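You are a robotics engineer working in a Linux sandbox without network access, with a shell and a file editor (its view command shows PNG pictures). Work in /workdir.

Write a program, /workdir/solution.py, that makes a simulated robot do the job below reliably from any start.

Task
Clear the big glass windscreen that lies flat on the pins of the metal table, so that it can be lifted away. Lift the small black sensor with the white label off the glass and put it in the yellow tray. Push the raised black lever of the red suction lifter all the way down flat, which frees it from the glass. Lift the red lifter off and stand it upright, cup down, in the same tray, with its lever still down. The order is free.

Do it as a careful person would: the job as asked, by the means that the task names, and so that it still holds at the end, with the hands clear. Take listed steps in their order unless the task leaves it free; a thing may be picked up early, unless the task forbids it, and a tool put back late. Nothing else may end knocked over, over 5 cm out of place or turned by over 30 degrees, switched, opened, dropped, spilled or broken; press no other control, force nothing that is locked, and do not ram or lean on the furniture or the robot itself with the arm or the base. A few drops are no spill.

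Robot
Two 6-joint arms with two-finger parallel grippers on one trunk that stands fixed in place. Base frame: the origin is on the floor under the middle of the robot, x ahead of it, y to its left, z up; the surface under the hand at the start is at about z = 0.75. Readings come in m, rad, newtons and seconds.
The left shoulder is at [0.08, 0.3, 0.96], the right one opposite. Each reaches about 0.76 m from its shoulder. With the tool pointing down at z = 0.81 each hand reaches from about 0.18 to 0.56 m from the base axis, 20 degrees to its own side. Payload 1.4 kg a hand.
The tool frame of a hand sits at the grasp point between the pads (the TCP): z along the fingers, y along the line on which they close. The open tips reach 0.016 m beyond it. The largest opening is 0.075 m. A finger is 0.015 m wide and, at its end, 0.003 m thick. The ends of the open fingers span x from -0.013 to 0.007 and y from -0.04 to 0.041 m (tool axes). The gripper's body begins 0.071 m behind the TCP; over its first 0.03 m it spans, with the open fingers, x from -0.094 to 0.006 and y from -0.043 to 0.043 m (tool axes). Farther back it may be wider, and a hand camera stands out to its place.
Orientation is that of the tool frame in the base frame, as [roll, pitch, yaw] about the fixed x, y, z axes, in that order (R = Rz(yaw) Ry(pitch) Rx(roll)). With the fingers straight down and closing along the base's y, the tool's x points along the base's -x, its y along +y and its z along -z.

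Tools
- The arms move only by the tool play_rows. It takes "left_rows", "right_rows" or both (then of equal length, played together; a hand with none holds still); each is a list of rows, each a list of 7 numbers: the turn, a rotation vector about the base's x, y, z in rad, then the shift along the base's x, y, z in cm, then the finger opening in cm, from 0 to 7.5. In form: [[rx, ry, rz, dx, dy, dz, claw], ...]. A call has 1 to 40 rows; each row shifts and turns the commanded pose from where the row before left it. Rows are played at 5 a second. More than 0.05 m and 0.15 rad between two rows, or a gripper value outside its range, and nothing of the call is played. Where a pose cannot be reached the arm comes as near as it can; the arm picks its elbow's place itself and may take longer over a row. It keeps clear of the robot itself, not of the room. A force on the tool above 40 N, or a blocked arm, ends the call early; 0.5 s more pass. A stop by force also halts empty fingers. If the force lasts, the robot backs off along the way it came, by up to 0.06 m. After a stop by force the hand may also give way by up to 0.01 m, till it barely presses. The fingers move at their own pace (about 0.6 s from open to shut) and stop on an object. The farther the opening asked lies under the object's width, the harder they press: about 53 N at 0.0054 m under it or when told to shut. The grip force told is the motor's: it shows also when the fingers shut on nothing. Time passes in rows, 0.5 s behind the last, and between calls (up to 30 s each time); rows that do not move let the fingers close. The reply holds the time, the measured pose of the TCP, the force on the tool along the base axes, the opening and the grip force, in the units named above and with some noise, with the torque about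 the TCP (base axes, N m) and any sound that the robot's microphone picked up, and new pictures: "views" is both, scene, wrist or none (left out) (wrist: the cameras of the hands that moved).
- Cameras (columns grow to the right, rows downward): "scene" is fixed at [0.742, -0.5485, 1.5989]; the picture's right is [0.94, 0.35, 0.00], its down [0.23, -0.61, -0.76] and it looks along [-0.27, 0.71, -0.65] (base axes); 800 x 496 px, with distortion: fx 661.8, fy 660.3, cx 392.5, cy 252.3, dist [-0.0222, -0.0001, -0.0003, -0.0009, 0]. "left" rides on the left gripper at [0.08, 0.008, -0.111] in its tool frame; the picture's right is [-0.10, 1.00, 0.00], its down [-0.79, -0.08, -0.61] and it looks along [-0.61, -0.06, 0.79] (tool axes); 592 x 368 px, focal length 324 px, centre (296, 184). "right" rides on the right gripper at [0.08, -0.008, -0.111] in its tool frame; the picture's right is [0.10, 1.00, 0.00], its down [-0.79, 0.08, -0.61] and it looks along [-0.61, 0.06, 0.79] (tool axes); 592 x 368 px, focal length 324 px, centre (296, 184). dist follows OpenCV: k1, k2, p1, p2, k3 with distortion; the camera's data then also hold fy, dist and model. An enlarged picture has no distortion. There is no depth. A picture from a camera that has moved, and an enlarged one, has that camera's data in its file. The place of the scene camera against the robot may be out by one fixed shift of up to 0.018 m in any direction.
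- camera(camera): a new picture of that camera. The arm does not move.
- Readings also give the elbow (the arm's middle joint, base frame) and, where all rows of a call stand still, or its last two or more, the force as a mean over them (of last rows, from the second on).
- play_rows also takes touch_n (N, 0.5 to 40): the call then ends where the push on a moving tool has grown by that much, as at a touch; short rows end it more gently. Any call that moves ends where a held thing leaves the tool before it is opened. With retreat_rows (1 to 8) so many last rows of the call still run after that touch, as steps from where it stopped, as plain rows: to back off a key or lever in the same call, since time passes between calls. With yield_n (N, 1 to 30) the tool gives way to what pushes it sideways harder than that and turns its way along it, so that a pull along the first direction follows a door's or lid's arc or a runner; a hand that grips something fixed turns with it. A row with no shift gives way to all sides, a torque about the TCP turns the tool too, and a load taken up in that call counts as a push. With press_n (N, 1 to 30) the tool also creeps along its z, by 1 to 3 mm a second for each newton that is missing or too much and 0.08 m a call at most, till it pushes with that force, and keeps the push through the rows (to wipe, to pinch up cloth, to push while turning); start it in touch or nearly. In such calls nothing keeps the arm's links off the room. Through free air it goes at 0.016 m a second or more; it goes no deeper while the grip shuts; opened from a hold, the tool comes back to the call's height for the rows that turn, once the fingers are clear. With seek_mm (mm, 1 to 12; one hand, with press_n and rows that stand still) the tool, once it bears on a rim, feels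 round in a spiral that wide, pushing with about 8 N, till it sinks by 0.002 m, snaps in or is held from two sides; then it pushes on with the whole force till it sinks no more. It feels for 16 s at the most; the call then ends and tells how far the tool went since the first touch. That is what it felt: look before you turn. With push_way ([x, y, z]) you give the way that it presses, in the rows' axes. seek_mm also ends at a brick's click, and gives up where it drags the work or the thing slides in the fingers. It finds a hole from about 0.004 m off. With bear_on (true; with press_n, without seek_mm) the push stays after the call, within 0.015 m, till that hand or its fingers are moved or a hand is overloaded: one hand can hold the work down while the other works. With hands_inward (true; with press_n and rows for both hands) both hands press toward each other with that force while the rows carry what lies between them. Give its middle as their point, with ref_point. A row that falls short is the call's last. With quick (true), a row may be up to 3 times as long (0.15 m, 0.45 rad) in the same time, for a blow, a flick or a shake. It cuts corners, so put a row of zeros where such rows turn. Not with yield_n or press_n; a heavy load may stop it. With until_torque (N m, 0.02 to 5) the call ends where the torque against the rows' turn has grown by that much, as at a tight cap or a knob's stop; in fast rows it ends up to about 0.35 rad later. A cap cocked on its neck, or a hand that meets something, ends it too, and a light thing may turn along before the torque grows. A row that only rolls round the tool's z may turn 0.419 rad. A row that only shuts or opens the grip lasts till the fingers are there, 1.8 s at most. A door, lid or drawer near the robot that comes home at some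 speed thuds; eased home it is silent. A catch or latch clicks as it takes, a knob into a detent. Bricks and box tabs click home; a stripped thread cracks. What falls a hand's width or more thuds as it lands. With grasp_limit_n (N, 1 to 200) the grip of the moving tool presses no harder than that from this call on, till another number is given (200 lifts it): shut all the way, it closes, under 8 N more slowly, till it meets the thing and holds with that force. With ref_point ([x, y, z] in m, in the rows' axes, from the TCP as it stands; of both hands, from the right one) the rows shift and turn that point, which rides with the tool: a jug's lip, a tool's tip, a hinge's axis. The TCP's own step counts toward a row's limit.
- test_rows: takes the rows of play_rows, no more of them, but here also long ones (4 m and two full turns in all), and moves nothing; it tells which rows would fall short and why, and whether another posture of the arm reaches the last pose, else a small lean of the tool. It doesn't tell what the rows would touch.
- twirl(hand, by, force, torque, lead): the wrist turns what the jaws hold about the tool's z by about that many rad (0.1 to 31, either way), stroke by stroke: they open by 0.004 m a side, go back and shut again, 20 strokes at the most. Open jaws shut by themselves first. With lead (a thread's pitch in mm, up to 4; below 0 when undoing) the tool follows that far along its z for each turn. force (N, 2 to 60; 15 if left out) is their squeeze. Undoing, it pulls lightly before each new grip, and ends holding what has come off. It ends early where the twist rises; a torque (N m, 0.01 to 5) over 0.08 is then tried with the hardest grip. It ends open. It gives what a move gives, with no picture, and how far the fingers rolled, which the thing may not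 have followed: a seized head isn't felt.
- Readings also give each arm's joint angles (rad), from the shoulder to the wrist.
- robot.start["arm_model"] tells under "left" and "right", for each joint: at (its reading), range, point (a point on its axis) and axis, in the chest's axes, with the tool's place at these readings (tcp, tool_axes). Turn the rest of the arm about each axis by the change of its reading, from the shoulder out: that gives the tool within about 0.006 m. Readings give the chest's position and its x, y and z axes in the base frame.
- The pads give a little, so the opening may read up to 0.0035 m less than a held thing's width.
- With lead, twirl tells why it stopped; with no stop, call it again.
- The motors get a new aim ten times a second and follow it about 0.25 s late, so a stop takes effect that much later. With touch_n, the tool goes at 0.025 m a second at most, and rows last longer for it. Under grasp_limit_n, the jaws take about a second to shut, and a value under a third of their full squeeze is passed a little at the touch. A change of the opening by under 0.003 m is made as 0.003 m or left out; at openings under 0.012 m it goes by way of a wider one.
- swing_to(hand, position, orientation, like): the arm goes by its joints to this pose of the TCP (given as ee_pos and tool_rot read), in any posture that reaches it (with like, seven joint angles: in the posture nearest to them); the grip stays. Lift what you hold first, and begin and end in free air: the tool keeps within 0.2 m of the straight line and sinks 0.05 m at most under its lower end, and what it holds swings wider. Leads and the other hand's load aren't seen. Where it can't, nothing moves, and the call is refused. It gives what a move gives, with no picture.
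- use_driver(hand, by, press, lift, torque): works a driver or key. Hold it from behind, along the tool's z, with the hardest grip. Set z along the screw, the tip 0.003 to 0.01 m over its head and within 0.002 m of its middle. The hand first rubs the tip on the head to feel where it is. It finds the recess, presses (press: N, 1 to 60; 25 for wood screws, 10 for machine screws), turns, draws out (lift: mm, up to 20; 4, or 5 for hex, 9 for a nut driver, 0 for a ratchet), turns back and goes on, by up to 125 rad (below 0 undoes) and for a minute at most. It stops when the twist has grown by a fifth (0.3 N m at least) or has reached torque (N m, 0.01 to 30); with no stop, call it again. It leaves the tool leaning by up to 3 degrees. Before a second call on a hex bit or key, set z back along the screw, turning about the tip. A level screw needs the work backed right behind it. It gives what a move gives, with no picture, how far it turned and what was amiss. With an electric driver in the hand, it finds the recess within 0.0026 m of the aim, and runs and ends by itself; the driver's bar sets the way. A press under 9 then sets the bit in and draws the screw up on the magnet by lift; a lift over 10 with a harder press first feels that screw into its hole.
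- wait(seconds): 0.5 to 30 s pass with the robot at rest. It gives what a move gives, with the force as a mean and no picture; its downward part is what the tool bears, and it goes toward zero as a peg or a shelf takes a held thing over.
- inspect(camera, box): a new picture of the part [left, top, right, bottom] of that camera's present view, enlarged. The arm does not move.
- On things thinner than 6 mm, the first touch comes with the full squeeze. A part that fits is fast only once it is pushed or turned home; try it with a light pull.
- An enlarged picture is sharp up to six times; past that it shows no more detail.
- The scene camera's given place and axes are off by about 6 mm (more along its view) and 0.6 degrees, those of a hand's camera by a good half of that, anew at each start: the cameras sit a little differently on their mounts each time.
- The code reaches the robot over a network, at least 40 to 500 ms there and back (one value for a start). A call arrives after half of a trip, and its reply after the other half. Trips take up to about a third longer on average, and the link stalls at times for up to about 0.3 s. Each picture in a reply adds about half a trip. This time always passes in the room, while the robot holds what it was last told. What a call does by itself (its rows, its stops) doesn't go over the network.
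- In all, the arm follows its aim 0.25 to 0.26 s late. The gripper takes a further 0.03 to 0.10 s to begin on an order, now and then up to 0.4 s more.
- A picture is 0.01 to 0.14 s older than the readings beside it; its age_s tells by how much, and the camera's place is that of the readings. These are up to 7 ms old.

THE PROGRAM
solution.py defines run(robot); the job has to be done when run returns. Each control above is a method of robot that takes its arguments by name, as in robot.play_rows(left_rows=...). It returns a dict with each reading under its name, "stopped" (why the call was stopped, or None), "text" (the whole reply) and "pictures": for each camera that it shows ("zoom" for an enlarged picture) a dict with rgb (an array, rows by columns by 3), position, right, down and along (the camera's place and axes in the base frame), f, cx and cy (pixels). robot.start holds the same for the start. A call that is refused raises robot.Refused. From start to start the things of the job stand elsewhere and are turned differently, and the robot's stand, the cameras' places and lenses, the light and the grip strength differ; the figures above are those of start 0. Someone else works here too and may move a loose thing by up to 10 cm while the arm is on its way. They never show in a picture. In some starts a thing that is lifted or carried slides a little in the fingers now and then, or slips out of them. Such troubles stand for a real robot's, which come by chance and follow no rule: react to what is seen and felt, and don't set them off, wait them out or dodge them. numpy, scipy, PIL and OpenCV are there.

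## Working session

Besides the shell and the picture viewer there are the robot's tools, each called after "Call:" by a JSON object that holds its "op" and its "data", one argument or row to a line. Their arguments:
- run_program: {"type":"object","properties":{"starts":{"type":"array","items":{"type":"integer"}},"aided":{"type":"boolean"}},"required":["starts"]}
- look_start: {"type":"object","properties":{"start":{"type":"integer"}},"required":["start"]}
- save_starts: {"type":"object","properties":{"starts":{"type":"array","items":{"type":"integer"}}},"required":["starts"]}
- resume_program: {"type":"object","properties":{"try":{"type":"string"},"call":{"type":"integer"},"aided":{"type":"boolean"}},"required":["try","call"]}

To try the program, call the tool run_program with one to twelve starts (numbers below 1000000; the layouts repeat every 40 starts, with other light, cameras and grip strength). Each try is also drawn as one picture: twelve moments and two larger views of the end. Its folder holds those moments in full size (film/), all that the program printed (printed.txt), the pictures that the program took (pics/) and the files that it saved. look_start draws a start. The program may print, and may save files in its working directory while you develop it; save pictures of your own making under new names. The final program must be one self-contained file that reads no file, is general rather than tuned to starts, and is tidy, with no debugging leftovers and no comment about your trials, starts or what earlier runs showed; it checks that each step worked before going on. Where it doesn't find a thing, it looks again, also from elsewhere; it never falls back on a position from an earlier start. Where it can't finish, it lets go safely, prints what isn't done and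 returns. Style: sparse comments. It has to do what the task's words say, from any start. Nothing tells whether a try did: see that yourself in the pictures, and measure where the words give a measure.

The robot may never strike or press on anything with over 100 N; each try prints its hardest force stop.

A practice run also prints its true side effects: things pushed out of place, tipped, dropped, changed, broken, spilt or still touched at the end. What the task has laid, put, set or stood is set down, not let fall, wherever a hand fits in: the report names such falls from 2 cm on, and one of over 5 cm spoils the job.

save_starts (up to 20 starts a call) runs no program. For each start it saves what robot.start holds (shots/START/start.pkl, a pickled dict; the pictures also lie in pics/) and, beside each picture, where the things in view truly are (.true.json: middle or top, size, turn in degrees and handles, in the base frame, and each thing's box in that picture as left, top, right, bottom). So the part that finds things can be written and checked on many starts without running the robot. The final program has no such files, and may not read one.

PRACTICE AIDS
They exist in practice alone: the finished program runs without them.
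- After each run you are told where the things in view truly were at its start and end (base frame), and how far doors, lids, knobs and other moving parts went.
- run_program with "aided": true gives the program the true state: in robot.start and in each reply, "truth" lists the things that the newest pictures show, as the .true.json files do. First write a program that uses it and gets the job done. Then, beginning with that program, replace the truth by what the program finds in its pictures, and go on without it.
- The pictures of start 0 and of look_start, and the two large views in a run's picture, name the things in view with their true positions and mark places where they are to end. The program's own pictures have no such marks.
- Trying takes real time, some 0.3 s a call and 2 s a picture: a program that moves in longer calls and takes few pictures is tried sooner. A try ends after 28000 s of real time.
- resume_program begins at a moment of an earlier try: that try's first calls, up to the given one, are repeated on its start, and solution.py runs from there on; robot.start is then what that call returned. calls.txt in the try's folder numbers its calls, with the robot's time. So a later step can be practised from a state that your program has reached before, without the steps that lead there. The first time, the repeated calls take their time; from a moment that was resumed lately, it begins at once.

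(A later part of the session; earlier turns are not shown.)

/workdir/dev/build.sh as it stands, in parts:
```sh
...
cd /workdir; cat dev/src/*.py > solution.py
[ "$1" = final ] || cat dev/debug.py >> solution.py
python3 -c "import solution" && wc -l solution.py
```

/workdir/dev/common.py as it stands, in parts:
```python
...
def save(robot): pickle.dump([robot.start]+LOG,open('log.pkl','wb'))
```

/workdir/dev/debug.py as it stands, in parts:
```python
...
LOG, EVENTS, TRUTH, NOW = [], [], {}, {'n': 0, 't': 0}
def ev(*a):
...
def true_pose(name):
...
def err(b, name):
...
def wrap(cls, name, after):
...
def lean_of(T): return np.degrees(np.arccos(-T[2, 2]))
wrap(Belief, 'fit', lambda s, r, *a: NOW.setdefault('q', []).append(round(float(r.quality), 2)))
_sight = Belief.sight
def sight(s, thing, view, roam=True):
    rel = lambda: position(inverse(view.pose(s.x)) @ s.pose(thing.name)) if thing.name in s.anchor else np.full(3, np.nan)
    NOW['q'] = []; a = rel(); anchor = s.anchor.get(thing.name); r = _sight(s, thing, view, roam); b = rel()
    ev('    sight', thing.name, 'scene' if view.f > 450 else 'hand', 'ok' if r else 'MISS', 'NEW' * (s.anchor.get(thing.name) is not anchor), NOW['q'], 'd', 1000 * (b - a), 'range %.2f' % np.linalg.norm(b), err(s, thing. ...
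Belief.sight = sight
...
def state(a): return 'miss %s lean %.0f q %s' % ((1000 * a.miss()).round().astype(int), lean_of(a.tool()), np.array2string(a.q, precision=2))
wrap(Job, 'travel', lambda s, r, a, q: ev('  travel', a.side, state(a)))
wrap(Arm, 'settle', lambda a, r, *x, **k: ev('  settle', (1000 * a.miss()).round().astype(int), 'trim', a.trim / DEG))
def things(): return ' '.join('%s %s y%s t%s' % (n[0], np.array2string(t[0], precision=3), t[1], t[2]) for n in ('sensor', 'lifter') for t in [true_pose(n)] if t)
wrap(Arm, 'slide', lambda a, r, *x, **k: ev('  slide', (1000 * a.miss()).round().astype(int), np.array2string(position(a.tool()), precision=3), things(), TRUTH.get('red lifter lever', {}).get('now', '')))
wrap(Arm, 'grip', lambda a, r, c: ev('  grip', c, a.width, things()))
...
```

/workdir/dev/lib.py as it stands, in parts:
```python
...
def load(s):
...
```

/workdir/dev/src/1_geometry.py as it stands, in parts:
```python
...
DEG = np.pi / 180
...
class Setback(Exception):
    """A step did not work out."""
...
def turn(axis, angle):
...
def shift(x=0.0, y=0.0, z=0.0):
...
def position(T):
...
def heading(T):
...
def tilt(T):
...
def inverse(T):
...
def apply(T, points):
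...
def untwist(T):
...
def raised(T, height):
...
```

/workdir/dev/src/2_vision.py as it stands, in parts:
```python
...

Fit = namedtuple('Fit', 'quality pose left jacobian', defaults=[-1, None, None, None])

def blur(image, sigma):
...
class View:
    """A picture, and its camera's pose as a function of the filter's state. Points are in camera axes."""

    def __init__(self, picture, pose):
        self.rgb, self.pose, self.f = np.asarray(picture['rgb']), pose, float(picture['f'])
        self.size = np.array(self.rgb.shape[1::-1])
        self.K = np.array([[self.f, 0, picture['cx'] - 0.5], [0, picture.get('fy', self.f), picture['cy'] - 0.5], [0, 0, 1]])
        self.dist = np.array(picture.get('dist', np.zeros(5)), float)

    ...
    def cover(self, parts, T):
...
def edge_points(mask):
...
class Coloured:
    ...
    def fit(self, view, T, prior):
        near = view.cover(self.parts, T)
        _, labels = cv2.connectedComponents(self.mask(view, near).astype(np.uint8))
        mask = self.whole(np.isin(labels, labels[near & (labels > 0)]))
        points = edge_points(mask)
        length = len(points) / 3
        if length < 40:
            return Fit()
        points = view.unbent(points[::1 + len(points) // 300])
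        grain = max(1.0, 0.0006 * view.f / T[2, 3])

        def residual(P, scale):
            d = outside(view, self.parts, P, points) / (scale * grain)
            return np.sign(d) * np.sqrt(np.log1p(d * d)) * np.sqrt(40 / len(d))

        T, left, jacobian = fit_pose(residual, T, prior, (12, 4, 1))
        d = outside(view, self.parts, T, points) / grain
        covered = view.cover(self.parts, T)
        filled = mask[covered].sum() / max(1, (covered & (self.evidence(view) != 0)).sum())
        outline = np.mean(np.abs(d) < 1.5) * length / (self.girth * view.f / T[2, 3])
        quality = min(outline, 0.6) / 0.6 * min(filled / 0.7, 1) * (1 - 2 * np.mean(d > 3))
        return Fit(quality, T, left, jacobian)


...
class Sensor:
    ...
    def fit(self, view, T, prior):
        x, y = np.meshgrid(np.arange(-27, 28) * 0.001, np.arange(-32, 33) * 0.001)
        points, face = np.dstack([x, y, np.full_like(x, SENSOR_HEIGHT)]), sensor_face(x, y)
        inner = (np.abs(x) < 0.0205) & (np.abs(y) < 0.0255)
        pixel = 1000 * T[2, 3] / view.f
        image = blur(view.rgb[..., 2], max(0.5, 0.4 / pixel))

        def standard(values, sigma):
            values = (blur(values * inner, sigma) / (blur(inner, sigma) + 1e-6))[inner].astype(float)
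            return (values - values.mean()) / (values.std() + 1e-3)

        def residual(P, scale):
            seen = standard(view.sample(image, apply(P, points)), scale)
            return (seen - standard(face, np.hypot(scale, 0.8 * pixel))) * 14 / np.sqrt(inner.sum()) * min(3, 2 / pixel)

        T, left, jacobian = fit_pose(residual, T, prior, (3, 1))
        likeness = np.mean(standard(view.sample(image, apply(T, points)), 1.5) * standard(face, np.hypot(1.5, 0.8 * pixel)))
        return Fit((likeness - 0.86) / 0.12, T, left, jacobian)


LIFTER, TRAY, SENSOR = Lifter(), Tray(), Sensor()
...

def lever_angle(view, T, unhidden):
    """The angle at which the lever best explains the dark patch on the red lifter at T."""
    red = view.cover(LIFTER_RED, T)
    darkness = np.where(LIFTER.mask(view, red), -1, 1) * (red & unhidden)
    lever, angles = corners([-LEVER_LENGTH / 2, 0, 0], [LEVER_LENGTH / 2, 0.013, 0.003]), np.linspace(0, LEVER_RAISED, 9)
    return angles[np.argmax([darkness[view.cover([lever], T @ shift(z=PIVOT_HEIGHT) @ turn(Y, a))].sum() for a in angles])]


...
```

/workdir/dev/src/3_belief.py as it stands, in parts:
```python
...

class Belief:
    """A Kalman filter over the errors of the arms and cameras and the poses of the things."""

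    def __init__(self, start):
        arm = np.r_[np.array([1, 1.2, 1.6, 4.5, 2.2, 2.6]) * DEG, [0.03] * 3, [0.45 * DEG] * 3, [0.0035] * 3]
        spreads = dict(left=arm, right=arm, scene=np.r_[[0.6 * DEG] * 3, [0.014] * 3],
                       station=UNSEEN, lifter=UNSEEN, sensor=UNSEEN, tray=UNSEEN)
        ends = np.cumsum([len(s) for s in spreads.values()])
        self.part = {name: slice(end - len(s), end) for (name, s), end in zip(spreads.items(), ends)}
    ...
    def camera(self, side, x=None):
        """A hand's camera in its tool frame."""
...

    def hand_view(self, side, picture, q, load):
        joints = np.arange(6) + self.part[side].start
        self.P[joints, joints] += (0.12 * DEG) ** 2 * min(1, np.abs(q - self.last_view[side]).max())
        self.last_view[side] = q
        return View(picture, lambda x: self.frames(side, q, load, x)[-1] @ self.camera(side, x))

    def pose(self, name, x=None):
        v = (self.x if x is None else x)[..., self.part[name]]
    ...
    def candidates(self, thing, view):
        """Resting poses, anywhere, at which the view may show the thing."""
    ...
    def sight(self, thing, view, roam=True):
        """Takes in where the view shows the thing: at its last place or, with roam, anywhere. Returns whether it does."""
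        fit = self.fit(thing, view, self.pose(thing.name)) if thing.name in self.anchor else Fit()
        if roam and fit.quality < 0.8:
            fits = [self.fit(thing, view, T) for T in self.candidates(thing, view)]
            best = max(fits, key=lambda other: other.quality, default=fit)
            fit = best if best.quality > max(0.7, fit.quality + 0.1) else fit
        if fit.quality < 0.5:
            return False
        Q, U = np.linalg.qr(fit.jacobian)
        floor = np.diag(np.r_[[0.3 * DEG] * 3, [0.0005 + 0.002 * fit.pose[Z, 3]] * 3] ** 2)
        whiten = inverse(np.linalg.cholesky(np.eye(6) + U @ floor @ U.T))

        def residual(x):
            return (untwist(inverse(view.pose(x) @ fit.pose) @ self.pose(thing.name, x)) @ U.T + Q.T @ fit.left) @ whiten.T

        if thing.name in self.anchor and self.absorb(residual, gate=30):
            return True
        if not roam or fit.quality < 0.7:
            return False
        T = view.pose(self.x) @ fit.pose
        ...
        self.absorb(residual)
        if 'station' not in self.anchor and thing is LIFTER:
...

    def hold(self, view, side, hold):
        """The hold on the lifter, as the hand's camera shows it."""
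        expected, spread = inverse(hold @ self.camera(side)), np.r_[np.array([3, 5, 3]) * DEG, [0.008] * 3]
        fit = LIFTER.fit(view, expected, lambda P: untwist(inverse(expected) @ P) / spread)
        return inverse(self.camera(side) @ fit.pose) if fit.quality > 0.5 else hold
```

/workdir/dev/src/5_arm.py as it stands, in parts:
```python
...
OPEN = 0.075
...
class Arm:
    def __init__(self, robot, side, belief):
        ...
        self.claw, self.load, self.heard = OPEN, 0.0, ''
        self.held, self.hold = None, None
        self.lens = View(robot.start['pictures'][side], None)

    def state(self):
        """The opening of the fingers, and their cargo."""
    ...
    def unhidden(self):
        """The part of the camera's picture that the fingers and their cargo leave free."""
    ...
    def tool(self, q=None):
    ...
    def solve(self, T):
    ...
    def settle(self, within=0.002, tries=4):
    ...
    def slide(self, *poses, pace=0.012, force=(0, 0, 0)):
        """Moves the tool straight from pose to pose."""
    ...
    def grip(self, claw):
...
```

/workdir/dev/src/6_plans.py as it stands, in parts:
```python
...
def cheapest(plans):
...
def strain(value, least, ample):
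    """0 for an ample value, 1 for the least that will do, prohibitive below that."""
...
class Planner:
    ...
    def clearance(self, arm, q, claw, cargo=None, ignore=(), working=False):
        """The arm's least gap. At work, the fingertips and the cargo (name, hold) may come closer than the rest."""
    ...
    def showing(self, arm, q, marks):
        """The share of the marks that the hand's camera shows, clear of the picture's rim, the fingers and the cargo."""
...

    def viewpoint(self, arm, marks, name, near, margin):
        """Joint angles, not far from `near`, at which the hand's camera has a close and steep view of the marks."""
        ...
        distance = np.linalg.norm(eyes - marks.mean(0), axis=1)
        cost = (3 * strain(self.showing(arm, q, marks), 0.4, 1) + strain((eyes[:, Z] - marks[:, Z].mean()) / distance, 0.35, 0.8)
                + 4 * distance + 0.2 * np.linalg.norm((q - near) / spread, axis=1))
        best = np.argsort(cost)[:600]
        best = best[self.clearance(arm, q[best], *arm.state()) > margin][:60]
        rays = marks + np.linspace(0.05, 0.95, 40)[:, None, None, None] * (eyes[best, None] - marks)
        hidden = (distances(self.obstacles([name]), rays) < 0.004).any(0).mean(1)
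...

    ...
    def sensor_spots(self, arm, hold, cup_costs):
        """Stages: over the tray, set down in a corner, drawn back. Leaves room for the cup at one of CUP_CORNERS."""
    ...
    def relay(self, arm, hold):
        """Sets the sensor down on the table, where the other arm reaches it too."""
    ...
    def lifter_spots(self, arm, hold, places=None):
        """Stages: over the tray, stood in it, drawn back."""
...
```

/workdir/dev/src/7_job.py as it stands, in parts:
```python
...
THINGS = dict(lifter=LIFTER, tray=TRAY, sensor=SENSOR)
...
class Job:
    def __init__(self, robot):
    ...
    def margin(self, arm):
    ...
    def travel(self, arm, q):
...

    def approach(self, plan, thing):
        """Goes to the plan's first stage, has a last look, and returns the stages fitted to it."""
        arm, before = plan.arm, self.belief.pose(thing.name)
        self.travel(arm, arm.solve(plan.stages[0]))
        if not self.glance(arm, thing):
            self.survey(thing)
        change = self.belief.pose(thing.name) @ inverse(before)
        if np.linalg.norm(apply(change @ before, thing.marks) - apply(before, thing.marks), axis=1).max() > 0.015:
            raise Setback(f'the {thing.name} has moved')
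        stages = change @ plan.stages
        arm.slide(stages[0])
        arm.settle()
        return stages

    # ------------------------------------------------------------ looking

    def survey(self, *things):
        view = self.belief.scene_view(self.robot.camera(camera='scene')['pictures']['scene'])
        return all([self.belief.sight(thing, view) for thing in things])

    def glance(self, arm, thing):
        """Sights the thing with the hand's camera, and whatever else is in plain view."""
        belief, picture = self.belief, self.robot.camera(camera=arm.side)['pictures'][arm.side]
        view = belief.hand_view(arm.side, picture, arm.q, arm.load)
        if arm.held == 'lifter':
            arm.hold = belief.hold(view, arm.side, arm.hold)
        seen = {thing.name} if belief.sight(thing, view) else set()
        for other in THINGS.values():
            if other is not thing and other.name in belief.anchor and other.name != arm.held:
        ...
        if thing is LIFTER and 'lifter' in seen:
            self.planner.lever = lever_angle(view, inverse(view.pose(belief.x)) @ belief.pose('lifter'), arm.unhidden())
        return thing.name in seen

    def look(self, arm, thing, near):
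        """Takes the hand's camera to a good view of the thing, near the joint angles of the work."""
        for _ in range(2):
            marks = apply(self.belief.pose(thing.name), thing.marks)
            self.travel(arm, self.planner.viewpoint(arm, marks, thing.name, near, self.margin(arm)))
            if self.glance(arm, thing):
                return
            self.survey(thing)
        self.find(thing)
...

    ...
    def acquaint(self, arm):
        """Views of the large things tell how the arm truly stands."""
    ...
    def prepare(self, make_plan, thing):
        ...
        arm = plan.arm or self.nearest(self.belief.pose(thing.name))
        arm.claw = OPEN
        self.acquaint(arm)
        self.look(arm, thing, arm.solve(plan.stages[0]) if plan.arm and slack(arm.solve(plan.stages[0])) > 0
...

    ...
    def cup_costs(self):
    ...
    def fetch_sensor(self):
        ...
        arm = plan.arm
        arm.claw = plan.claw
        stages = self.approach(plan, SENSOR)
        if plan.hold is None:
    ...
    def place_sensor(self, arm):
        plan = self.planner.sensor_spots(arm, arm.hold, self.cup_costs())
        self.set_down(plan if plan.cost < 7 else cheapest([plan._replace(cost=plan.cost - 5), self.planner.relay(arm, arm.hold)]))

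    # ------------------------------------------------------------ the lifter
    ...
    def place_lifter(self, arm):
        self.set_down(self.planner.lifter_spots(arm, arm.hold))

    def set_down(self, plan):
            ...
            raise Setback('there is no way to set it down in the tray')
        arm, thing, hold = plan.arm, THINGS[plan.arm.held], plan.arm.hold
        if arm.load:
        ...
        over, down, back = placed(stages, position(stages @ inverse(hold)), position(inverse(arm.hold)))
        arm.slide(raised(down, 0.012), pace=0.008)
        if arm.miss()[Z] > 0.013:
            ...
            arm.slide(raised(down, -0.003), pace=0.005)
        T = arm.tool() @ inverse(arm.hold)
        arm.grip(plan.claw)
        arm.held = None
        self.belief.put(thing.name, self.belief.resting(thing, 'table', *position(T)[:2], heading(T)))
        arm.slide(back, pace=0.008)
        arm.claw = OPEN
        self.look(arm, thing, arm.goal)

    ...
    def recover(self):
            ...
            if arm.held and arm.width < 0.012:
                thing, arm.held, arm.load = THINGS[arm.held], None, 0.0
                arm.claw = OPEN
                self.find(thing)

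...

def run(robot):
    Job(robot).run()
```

```bash
cd /workdir; cat runs/015_start5/events.txt | cut -c1-190 | head -150
```

```text
  0   0.0     sight lifter scene ok NEW [1.0] d [nan nan nan] range 1.34 err [14 31  0  0]
  0   0.0     sight tray scene ok NEW [1.0] d [nan nan nan] range 1.37 err [16 36  0  0]
  0   0.0     sight sensor scene ok NEW [0.95, -0.25, 0.25] d [nan nan nan] range 1.26 err [23 35  0 -2]
  4  17.0 FETCH_SENSOR
  4  17.0 LOOK lifter
  6  33.4   travel right miss [ 0  1 -3] lean 62 q [ 0.7   0.49  0.78  0.8   0.31 -1.11]
  7  33.4     sight lifter hand ok  [1.0] d [ 15.2  -7.6 -39.2] range 0.31 err [4 8 0 0]
  7  33.4     lever seen 52 true 51.9
  7  33.4 LOOK tray
  8  39.6   travel right miss [-1 -1 -2] lean 17 q [ 0.81  0.44  1.38  1.05 -0.12 -0.04]
  9  39.6     sight tray hand ok  [0.94] d [2.6 2.6 3.4] range 0.32 err [ 4 12  0  0]
  9  39.6 LOOK sensor
 10  48.5   travel right miss [-1  0  2] lean 62 q [0.25 0.7  0.74 0.67 0.44 1.76]
 11  48.5     sight sensor hand ok  [0.98] d [-6.6  7.9  5.1] range 0.18 err [ 6  4 -1 -2]
 11  48.5 APPROACH cost 3.4 lean 50
 12  53.0   travel right miss [ 0 -1 -1] lean 50 q [ 0.16  0.71  0.77  0.78 -0.05  1.4 ]
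 13  53.0     sight sensor hand ok  [0.85] d [ 0.2 -1.4  1.8] range 0.18 err [ 8  5 -1 -2]
 14  54.7   slide [0 0 0] [ 0.669 -0.143  1.025] s [ 0.674 -0.148  0.983] y49.0 t2 l [0.62  0.056 1.005] y0.0 t6 51.9
 14  54.7   settle [0 0 0] trim [0. 0. 0. 0. 0. 0.]
 14  54.7 DRAG_SENSOR
 15  57.1   slide [3 1 3] [ 0.672 -0.143  1.008] s [ 0.676 -0.147  0.983] y49.0 t2 l [0.62  0.056 1.005] y0.0 t6 51.9
 16  63.1   slide [3 1 2] [ 0.578 -0.272  1.01 ] s [ 0.581 -0.273  0.987] y51.0 t1 l [0.62  0.056 1.005] y0.0 t6 51.9
 17  65.1   slide [ 0 -1 -1] [ 0.575 -0.274  1.042] s [ 0.581 -0.273  0.987] y51.0 t1 l [0.62  0.056 1.005] y0.0 t6 51.9
 17  65.1 FETCH_SENSOR
 17  65.1 LOOK sensor
 18  70.9   travel right miss [0 0 0] lean 48 q [0.04 0.56 0.81 0.96 0.25 1.36]
 19  70.9     sight sensor hand ok  [0.96] d [ 0.1 -4.7 -2.4] range 0.17 err [ 7  4 -1 -1]
 19  70.9 APPROACH cost 3.3 lean 45
 20  75.6   travel right miss [-1  0 -2] lean 45 q [0.22 0.61 0.7  1.31 0.6  0.75]
 21  75.6     sight sensor hand ok  [0.93] d [0.9 3.1 2. ] range 0.18 err [ 6  4 -1 -1]
 22  77.2   slide [ 0  0 -1] [ 0.566 -0.251  1.036] s [ 0.581 -0.273  0.987] y51.0 t1 l [0.62  0.056 1.005] y0.0 t6 51.9
 22  77.2   settle [ 0  0 -1] trim [0. 0. 0. 0. 0. 0.]
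 23  80.0   slide [ 0 -1  2] [ 0.577 -0.261  0.995] s [ 0.581 -0.273  0.987] y51.0 t1 l [0.62  0.056 1.005] y0.0 t6 51.9
 27  85.7   settle [ 0 -1  2] trim [ 0.1  0.6  0.5 -0.6 -0.7  0.4]
 28  87.5   grip 0 0.045 s [ 0.582 -0.273  0.987] y50.0 t1 l [0.62  0.056 1.005] y0.0 t6
 29  89.9   slide [ 0  1 -8] [ 0.577 -0.26   1.025] s [ 0.582 -0.271  1.016] y50.0 t1 l [0.62  0.056 1.005] y0.0 t6 51.9
 29  89.9 PLACE_SENSOR
 29  89.9 APPROACH cost 2.1 lean 23
 31 104.9   travel right miss [-3  0 -5] lean 23 q [ 0.73  0.76  1.1   1.27 -0.42 -1.46]
 32 104.9     sight tray hand ok  [0.52, 0.52] d [ 1.2  1.2 -1.3] range 0.19 err [ 2 10  1  0]
 33 106.7   slide [-3  0 -9] [0.369 0.021 0.833] s [0.365 0.016 0.821] y-143.0 t21 l [0.62  0.056 1.005] y0.0 t6 51.9
 35 109.5   settle [-1  1 -1] trim [-0.  -0.5  0.3 -0.5 -0.2 -0. ]
 36 111.9   slide [0 1 2] [0.373 0.023 0.802] s [0.369 0.018 0.79 ] y-143.0 t21 l [0.62  0.056 1.005] y0.0 t6 51.9
 38 114.7   settle [-1 -1  0] trim [-0.   0.1  0.2 -0.2  0.2 -0. ]
 39 116.7   slide [-1 -1  2] [0.372 0.02  0.786] s [0.368 0.015 0.775] y-143.0 t22 l [0.62  0.056 1.005] y0.0 t6 51.9
 40 118.1   grip 0.05700000000000001 0.057 s [0.364 0.02  0.765] y-142.0 t0 l [0.62  0.056 1.005] y0.0 t6
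 41 120.7   slide [-1 -3 -4] [0.372 0.019 0.833] s [0.364 0.02  0.765] y-142.0 t0 l [0.62  0.056 1.005] y0.0 t6 51.9
 41 120.7 LOOK sensor
 42 122.9   travel right miss [-3 -3 -1] lean 27 q [ 0.74  0.72  1.21  1.35 -0.46 -1.66]
 43 122.9     sight sensor hand MISS  [-0.1, -1.0, -1.0, 0.59, -0.1, 0.07] d [0. 0. 0.] range 0.18 err [ 5  4  0 -1]
 44 122.9     sight sensor scene ok  [0.9] d [-7.8  1.9 -2.8] range 1.32 err [-3  6  0  0]
 45 127.3   travel right miss [-2  0  1] lean 19 q [ 0.81  0.79  1.08  1.21 -0.34 -1.49]
 46 127.3     sight sensor hand ok  [0.83] d [-4.3  0.9  3.3] range 0.19 err [-4 12  0  0]
 46 127.3 PUSH_LEVER
 46 127.3 LOOK lifter
 49 150.1   travel left miss [ 1  0 -2] lean 65 q [-0.43  0.01  1.46  0.53  0.06  1.6 ]
 50 150.1     sight lifter hand ok  [1.0] d [-4.3  7.  13.7] range 0.36 err [1 1 0 1]
 50 150.1     lever seen 52 true 51.9
 50 150.1 LOOK tray
 51 157.8   travel left miss [ 0 -1  0] lean 16 q [-0.59  0.44  1.45  1.   -0.1  -0.11]
 52 157.8     sight tray hand ok  [0.93] d [-4.9  3.4  6.7] range 0.28 err [3 3 2 0]
 52 157.8     sight sensor hand ok  [1.02] d [-1.3  1.3  4. ] range 0.27 err [ 0  3  0 -1]
 52 157.8 LOOK lifter
 53 165.2   travel left miss [-2  1 -3] lean 49 q [-0.64  0.54  0.96  0.87 -0.45  1.36]
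 54 165.2     sight lifter hand ok  [1.0] d [ 0.9 -2.7 -3.7] range 0.25 err [3 0 1 0]
 54 165.2     lever seen 52 true 51.9
 54 165.2 APPROACH cost 0.0 lean 53
 55 167.7   travel left miss [ -4   8 -19] lean 50 q [-0.58  0.53  0.94  0.83 -0.33  1.16]
 56 167.7     sight lifter hand ok NEW [0.89] d [18.  -5.5 12.6] range 0.25 err [ 5 -2 -2  3]
 56 167.7     lever seen 39 true 41.3
 56 167.7 SETBACK in approach the lifter has moved
 56 167.7 SETBACK in push_lever the lifter has moved
 56 167.7 PUSH_LEVER
 56 167.7 LOOK lifter
 57 171.9   travel left miss [-1  2 -2] lean 60 q [-0.4   0.49  0.92  0.67  0.12  1.31]
 58 171.9     sight lifter hand ok  [1.0] d [-2.3 -2.1 -1.3] range 0.27 err [3 1 2 1]
 58 171.9     lever seen 39 true 41.5
 58 171.9 APPROACH cost 0.0 lean 55
 59 174.2   travel left miss [-1  0 -1] lean 55 q [-0.49  0.48  1.03  0.65 -0.06  1.33]
 60 174.2     sight lifter hand ok  [1.0] d [-0.2  0.9  0.4] range 0.25 err [2 0 2 1]
 60 174.2     lever seen 46 true 41.5
 61 175.8   slide [-1  1 -2] [0.601 0.072 1.072] s [0.364 0.02  0.765] y-142.0 t0 l [0.641 0.051 1.005] y-13.0 t6 41.5
 63 178.6   settle [2 1 1] trim [ 0.   0.1 -0.2 -0.1 -0.   0. ]
 64 181.2   slide [ -9   1 -19] [0.593 0.069 1.028] s [0.364 0.02  0.765] y-142.0 t0 l [0.641 0.051 1.005] y-13.0 t6 24.7
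 65 183.2     ['heard: click']
 65 183.2   slide [ -7   1 -22] [0.587 0.07  1.019] s [0.364 0.02  0.765] y-142.0 t0 l [0.641 0.051 1.005] y-13.0 t6 0.0
 66 185.4   slide [ -8   1 -21] [0.579 0.071 1.011] s [0.364 0.02  0.765] y-142.0 t0 l [0.641 0.051 1.005] y-13.0 t6 -0.0
 67 187.6   slide [-1  1 -9] [0.58  0.071 1.01 ] s [0.364 0.02  0.765] y-142.0 t0 l [0.641 0.051 1.005] y-13.0 t6 -0.0
 68 189.6   slide [ 5 -1  3] [0.583 0.068 1.007] s [0.364 0.02  0.765] y-142.0 t0 l [0.641 0.051 1.005] y-13.0 t6 -0.0
 69 191.8   slide [ 2  1 -3] [0.557 0.08  1.053] s [0.364 0.02  0.765] y-142.0 t0 l [0.641 0.051 1.005] y-13.0 t6 -0.0
 69 191.8 FETCH_LIFTER
 69 191.8 LOOK lifter
 70 195.2   travel left miss [0 0 1] lean 67 q [-0.52  0.38  1.27  0.29 -0.04  1.6 ]
 71 195.2     sight lifter hand ok  [1.0] d [-1.8  0.3 -0.6] range 0.25 err [1 0 2 1]
 71 195.2     lever seen 0 true -0.0
 71 195.2 APPROACH cost 1.7 lean 72
 72 198.7   travel left miss [-1 -1  0] lean 71 q [-0.52  0.4   1.43  0.04 -0.16  1.31]
 73 198.7     sight lifter hand ok  [0.98] d [ 0.4 -0.5 -1.3] range 0.23 err [0 1 2 1]
 73 198.7     lever seen 0 true -0.0
 74 200.3   slide [ 0 -1  1] [0.6   0.074 1.06 ] s [0.364 0.02  0.765] y-142.0 t0 l [0.641 0.051 1.005] y-13.0 t6 -0.0
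 74 200.3   settle [ 0 -1  1] trim [ 0.  0. -0. -0. -0.  0.]
 75 203.3   slide [-1  2  0] [0.644 0.06  1.043] s [0.364 0.02  0.765] y-142.0 t0 l [0.641 0.051 1.005] y-13.0 t6 -0.0
 76 204.7   settle [ 0 -2 -1] trim [-0.   0.3 -0.7  0.6 -0.   0.3]
 77 206.3   grip 0 0.0207 s [0.364 0.02  0.765] y-142.0 t0 l [0.641 0.051 1.005] y-13.0 t6
 78 208.1   slide [ -1  -2 -12] [0.643 0.056 1.046] s [0.364 0.02  0.765] y-142.0 t0 l [0.639 0.052 1.007] y-13.0 t5 -0.0
 79 209.9   slide [  0  -1 -11] [0.644 0.057 1.062] s [0.364 0.02  0.765] y-142.0 t0 l [0.64  0.052 1.024] y-13.0 t5 -0.0
 80 211.7   slide [  0  -2 -10] [0.645 0.056 1.078] s [0.364 0.02  0.765] y-142.0 t0 l [0.641 0.051 1.039] y-13.0 t5 -0.0
 81 213.1   settle [-1 -1 -3] trim [-0.  -0.4 -0.7  0.4 -0.1  0.1]
 81 213.1 PLACE_LIFTER
 83 226.0   travel left miss [ 2 -1  8] lean 62 q [-0.85  0.53  1.59  0.25 -0.89  0.8 ]
 84 227.4   settle [ 1 -1  1] trim [-0.   0.2 -0.5  0.2  0.2 -0. ]
 84 227.4 APPROACH cost 1.3 lean 61
 85 229.1   travel left miss [2 1 0] lean 61 q [-0.85  0.59  1.61  0.18 -0.89  0.8 ]
 86 229.1     hold  [ 0.2  0.5 -0.1] [-1.4 -3.3 -0.1]
 86 229.1     sight tray hand MISS  [0.0, 0.07] d [0. 0. 0.] range 0.24 err [1 2 1 0]
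 87 229.1     sight tray scene MISS  [0.25, 0.2] d [0. 0. 0.] range 1.36 err [1 2 1 0]
 88 231.2   slide [2 1 0] [0.47  0.061 0.901] s [0.364 0.02  0.765] y-142.0 t0 l [0.464 0.053 0.862] y17.0 t8 -0.0
 88 231.2   settle [2 1 0] trim [-0.   0.2 -0.5  0.2  0.2 -0. ]
 89 233.6   slide [2 0 2] [0.47  0.064 0.859] s [0.364 0.02  0.765] y-142.0 t0 l [0.465 0.057 0.82 ] y17.0 t8 -0.0
 90 235.0   settle [ 0 -2  0] trim [-0.1  0.1 -0.2  0.1  0.4 -0.1]
 91 237.0   slide [-1  0  6] [0.468 0.064 0.849] s [0.367 0.02  0.765] y-143.0 t0 l [0.464 0.057 0.81 ] y17.0 t7 -0.0
 92 238.4   slide [0 0 6] [0.468 0.064 0.849] s [0.368 0.02  0.765] y-143.0 t0 l [0.464 0.057 0.809] y18.0 t7 -0.0
 93 240.0   grip 0.048 0.0477 s [0.368 0.02  0.765] y-143.0 t0 l [0.461 0.056 0.802] y17.0 t0
 94 242.4   slide [ 0 -1 -3] [0.43  0.056 0.864] s [0.368 0.02  0.765] y-143.0 t0 l [0.461 0.056 0.802] y17.0 t0 -0.0
 94 242.4 LOOK lifter
 95 245.0   travel left miss [ 0  1 -1] lean 57 q [-0.96  0.52  1.87  0.07 -0.82  0.87]
 96 245.0     sight lifter hand ok  [0.97] d [ 5.3 -0.2  1.7] range 0.25 err [-2  1  1 -2]
 96 245.0     sight tray hand ok  [0.9] d [-0.6  1.9  1.2] range 0.24 err [-4  2  1  0]
 96 245.0     lever seen 0 true -0.0
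 98 257.5 left [-0.3  0.2  0.8 -0.7  0.5  3.5] [0.2 5.6 7.6] [ 0.6  0.2 -0.5] [-0.4 -2.2 -7. ]
 98 257.5 right [ 0.1 -0.3  1.4 -1.6 -0.5 -0.2] [ 4.3 -3.6  6.4] [-0.2 -0.1  0.9] [-2.6 -4.3 -3.1]
```

```bash
cd /workdir; ls runs/015_start5/pics | grep png | tr '\n' ' '; cat > dev/pics.py <<'EOF'
import pickle,sys
from PIL import Image,ImageDraw
L=pickle.load(open(f'runs/{sys.argv[1]}/log.pkl','rb')); ns=list(map(int,sys.argv[2:]))
ims=[(e['n'],p['rgb']) for e in L[1:] for p in e['reply'].get('pictures',{}).values() if not ns or e['n'] in ns]
c=3 if len(ims)>4 else 2; w,h=(533,331) if c==3 else (740,460)
M=Image.new('RGB',(w*c,h*((len(ims)+c-1)//c)))
for i,(n,r) in enumerate(ims):
    a=Image.fromarray(r).resize((w,h),Image.LANCZOS); ImageDraw.Draw(a).text((5,5),str(n),fill=(0,255,0),font_size=20); M.paste(a,(w*(i%c),h*(i//c)))
M.save('/tmp/p.png')
EOF
python3 dev/pics.py 015_start5 9 13 21 32 43 46 56 86 87 96 60 73
```

```text
000_left.png 000_right.png 000_scene.png 011_right.png 014_right.png 017_right.png 019_right.png 028_right.png 030_right.png 046_right.png 059_right.png 060_scene.png 062_right.png 068_left.png 070_left.png 073_left.png 075_left.png 077_left.png 080_left.png 093_left.png 095_left.png 110_left.png 111_scene.png 121_left.png 
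```

View /tmp/p.png

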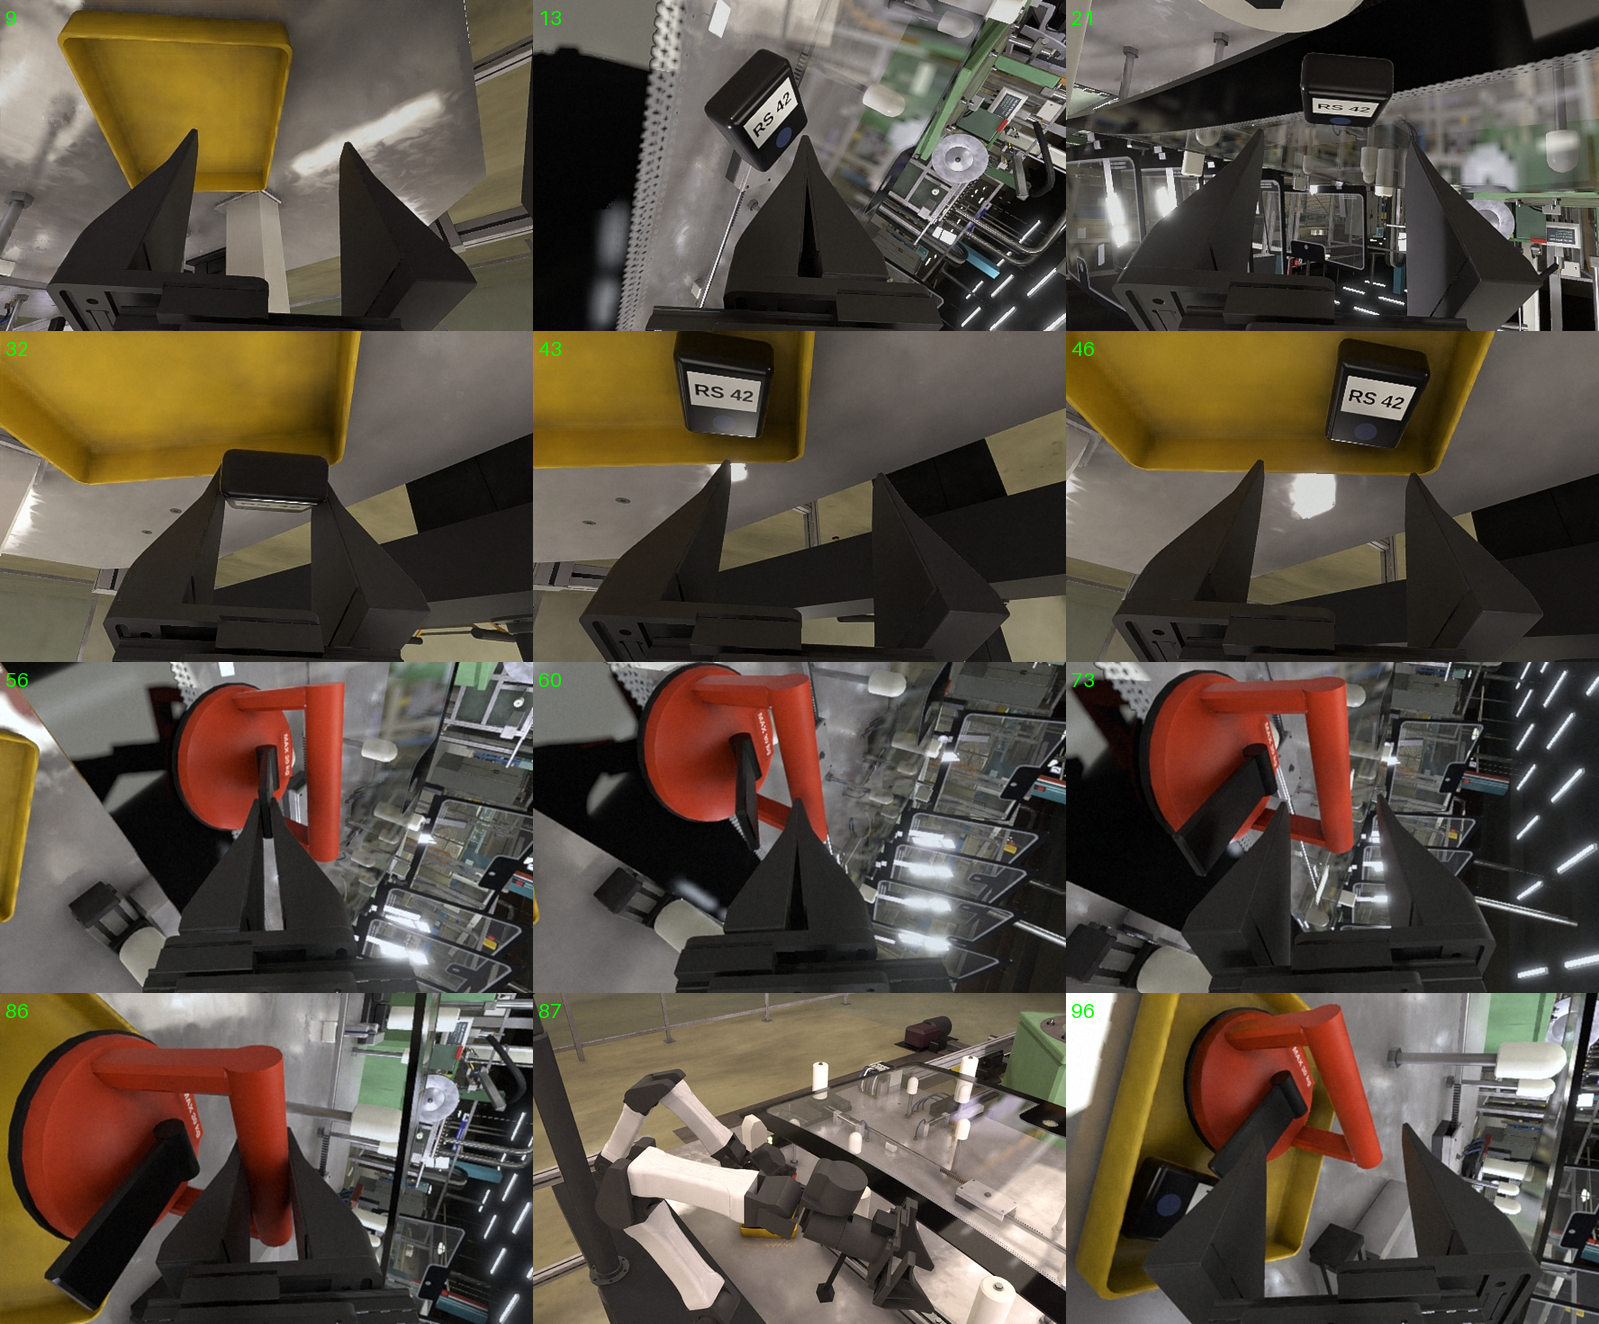

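```bash
cd /workdir; python3 - <<'EOF'
p='dev/src/2_vision.py'; s=open(p).read()
s=s.replace("Fit = namedtuple('Fit', 'quality pose left jacobian', defaults=[-1, None, None, None])",
 "# quality: how well a pose explains the picture; extent: whether enough of the thing shows to rule out other poses\nFit = namedtuple('Fit', 'quality extent pose left jacobian', defaults=[-1, 1, None, None, None])")
s=s.replace("    def __init__(self, picture, pose):\n","    def __init__(self, picture, pose, free=True):\n")
s=s.replace("        self.size = np.array(self.rgb.shape[1::-1])\n","        self.free = np.broadcast_to(free, self.rgb.shape[:2])\n")
s=s.replace("""        points = edge_points(mask)
        length""","""        points = edge_points(mask)
        columns, rows = points.round().astype(int).T
        points = points[blur(view.free, 2)[rows, columns] > 0.95]
        length""")
s=s.replace("""        covered = view.cover(self.parts, T)
""","""        covered = view.cover(self.parts, T) & view.free
""")
s=s.replace("""        quality = min(outline, 0.6) / 0.6 * min(filled / 0.7, 1) * (1 - 2 * np.mean(d > 3))
        return Fit(quality, T, left, jacobian)""","""        quality = min(filled / 0.7, 1) * (1 - 2 * np.mean(d > 3)) * min(1, 2 * np.mean(np.abs(d) < 1.5))
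        return Fit(quality, min(outline / 0.6, 1), T, left, jacobian)""")
s=s.replace("return Fit((likeness - 0.86) / 0.12, T, left, jacobian)","return Fit((likeness - 0.86) / 0.12, 1, T, left, jacobian)")
s=s.replace("def lever_angle(view, T, unhidden):","def lever_angle(view, T):").replace("(red & unhidden)","(red & view.free)")
open(p,'w').write(s)

p='dev/src/3_belief.py'; s=open(p).read()
s=s.replace("def hand_view(self, side, picture, q, load):","def hand_view(self, side, picture, q, load, free):").replace("@ self.camera(side, x))\n\n    def pose","@ self.camera(side, x), free)\n\n    def pose")
a=s.index("        if roam and fit.quality < 0.8:"); b=s.index("        Q, U = np.linalg.qr")
s=s[:a]+'''        if roam and merit(fit) < 0.8:
            best = max((self.fit(thing, view, T) for T in self.candidates(thing, view)), key=merit, default=fit)
            fit = best if merit(best) > max(0.7, merit(fit) + 0.1) else fit
        if fit.quality < 0.55 or fit.extent < 0.2:
            return False
'''+s[b:]
s=s.replace("if not roam or fit.quality < 0.7:","if not roam or merit(fit) < 0.7:")
s=s.replace("class Belief:","def merit(fit):\n    return fit.quality * fit.extent\n\n\nclass Belief:")
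s=s.replace("    def hold(self, view, side, hold):","    def hold(self, picture, side, hold):").replace("LIFTER.fit(view, expected,","LIFTER.fit(View(picture, None), expected,").replace("if fit.quality > 0.5 else hold","if merit(fit) > 0.5 else hold")
open(p,'w').write(s)

p='dev/src/5_arm.py'; s=open(p).read()
s=s.replace("self.held, self.hold = None, None","self.held, self.hold = None, np.eye(4)")
open(p,'w').write(s)

p='dev/src/6_plans.py'; s=open(p).read()
s=s.replace("def viewpoint(self, arm, marks, name, near, margin):","def viewpoint(self, arm, marks, name, near, margin, tried=()):")
s=s.replace("""        best = np.argsort(cost)[:600]
        best = best[self.clearance(arm, q[best], *arm.state()) > margin][:60]
""","""        for eye in tried:
            cost += 2 * (np.linalg.norm(eyes - eye, axis=1) < 0.08)
        best = np.argsort(cost)[:600]
        openings = [arm.state()] if arm.held else [(0, None), (OPEN, None)]
        best = best[np.min([self.clearance(arm, q[best], *state) for state in openings], 0) > margin][:60]
""")
s=s.replace("cost = (3 * strain(self.showing(arm, q, marks), 0.4, 1)","cost = (3 * strain(self.showing(arm, q, marks), 0.3, 1)")
open(p,'w').write(s)

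p='dev/src/7_job.py'; s=open(p).read()
a=s.index("    def approach("); b=s.index("    # ------------------------------------------------------------ looking")
s=s[:a]+'''    def approach(self, plan, thing):
        """Goes to the plan's first stage, has a last look, and returns the stages fitted to what it shows."""
        arm, stages = plan.arm, plan.stages
        relative = inverse(self.belief.pose(thing.name)) @ stages @ inverse(arm.hold)
        if not arm.held and arm.claw != plan.claw:
            arm.grip(plan.claw)
        self.travel(arm, arm.solve(stages[0]))
        confirmed = self.glance(arm, thing) or self.survey(thing)
        if not confirmed:
            self.look(arm, thing, arm.goal)
        stages = self.belief.pose(thing.name) @ relative @ arm.hold
        if np.abs(untwist(inverse(stages[1]) @ plan.stages[1]) / ([7 * DEG] * 3 + [0.015] * 3)).max() > 1:
            raise Setback(f'the {thing.name} has moved, or what the hand holds')
        if not confirmed:
            self.travel(arm, arm.solve(stages[0]))
        arm.slide(stages[0])
        arm.settle()
        return stages

'''+s[b:]
s=s.replace("""        view = belief.hand_view(arm.side, picture, arm.q, arm.load)
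        if arm.held == 'lifter':
            arm.hold = belief.hold(view, arm.side, arm.hold)
""","""        if arm.held == 'lifter':
            arm.hold = belief.hold(picture, arm.side, arm.hold)
        view = belief.hand_view(arm.side, picture, arm.q, arm.load, arm.unhidden())
""")
s=s.replace("@ belief.pose('lifter'), arm.unhidden())","@ belief.pose('lifter'))")
s=s.replace("""        for _ in range(2):
            marks = apply(self.belief.pose(thing.name), thing.marks)
            self.travel(arm, self.planner.viewpoint(arm, marks, thing.name, near, self.margin(arm)))
            if self.glance(arm, thing):
                return
""","""        tried = []
        for _ in range(3):
            marks = apply(self.belief.pose(thing.name), thing.marks)
            self.travel(arm, self.planner.viewpoint(arm, marks, thing.name, near, self.margin(arm), tried))
            if self.glance(arm, thing):
                return
            tried.append(position(arm.tool() @ self.belief.camera(arm.side)))
""")
s=s.replace("        arm.claw = OPEN\n        self.acquaint(arm)","        self.acquaint(arm)")
s=s.replace("        arm.claw = plan.claw\n","")
s=s.replace("""        plan = self.planner.sensor_spots(arm, arm.hold, self.cup_costs())
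        self.set_down(plan if plan.cost < 7 else cheapest([plan._replace(cost=plan.cost - 5), self.planner.relay(arm, arm.hold)]))
""","""        plan = self.planner.sensor_spots(arm, arm.hold, self.cup_costs())
        self.set_down(plan if plan.cost < 7 else cheapest([plan._replace(cost=plan.cost - 5), self.planner.relay(arm, arm.hold)]))
""")
s=s.replace("""        self.set_down(self.planner.lifter_spots(arm, arm.hold))
""","""        plan = self.planner.lifter_spots(arm, arm.hold)
        self.look(arm, TRAY, arm.solve(plan.stages[0]) if plan.arm else arm.goal)
        self.set_down(self.planner.lifter_spots(arm, arm.hold))
""")
a=s.index("        arm, thing, hold = plan.arm"); b=s.index("        arm.slide(raised(down, 0.012)")
s=s[:a]+'''        arm, thing = plan.arm, THINGS[plan.arm.held]
        over, down, back = self.approach(plan, TRAY)
'''+s[b:]
s=s.replace("""        T = arm.tool() @ inverse(arm.hold)
        arm.grip(plan.claw)
        arm.held = None
""","""        T = arm.tool() @ inverse(arm.hold)
        arm.grip(plan.claw)
        arm.held, arm.hold = None, np.eye(4)
""")
s=s.replace("        arm.slide(back, pace=0.008)\n        arm.claw = OPEN\n","        arm.slide(back, pace=0.008)\n")
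s=s.replace("thing, arm.held, arm.load = THINGS[arm.held], None, 0.0\n                arm.claw = OPEN\n","thing, arm.held, arm.hold, arm.load = THINGS[arm.held], None, np.eye(4), 0.0\n")
open(p,'w').write(s)

p='dev/debug.py'; s=open(p).read()
s=s.replace("append(round(float(r.quality), 2))","append('%.2f/%.1f' % (r.quality, r.extent))").replace("NOW['q'], 'd'","' '.join(NOW['q'][:4]), 'd'")
s=s.replace("def things(): return","""def in_tray(name):
    t, y = true_pose(name), true_pose('tray')
    if not t or not y or t[0][2] > 0.9: return ''
    return ' tray' + str((1000 * position(inverse(shift(*y[0]) @ turn(Z, y[1] * DEG)) @ shift(*t[0]))[:2]).round().astype(int))
def held_err(a):
    if not a.held or not true_pose(a.held): return ''
    return 'HELD' + str((1000 * (position(a.tool() @ inverse(a.hold) @ shift(z={'lifter': 0.0485, 'sensor': 0.011}[a.held])) - true_pose(a.held)[0])).round().astype(int))
def things(): return""")
s=s.replace("'%s %s y%s t%s' % (n[0], np.array2string(t[0], precision=3), t[1], t[2])","'%s %s y%.0f t%s%s' % (n[0], (1000 * t[0]).round().astype(int), t[1], t[2], in_tray(n))")
s=s.replace("np.array2string(position(a.tool()), precision=3), things()","(1000 * position(a.tool())).round().astype(int), held_err(a), things()")
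s=s.replace("a.side, state(a)))","a.side, state(a), held_err(a), things()))")
s=s.replace("def run(robot):","""def planned(s, r, plan, thing):
    if plan.arm.held:
        T = inverse(s.belief.pose('tray')) @ r[1] @ inverse(plan.arm.hold)
        ev('  spot', (1000 * position(T)).round().astype(int), 'yaw %.0f tilt %.0f' % (heading(T) / DEG, tilt(T) / DEG), 'tray', err(s.belief, 'tray'))
wrap(Job, 'approach', planned)
def run(robot):""")
open(p,'w').write(s)
EOF
dev/build.sh
```

```text
1488 solution.py
```

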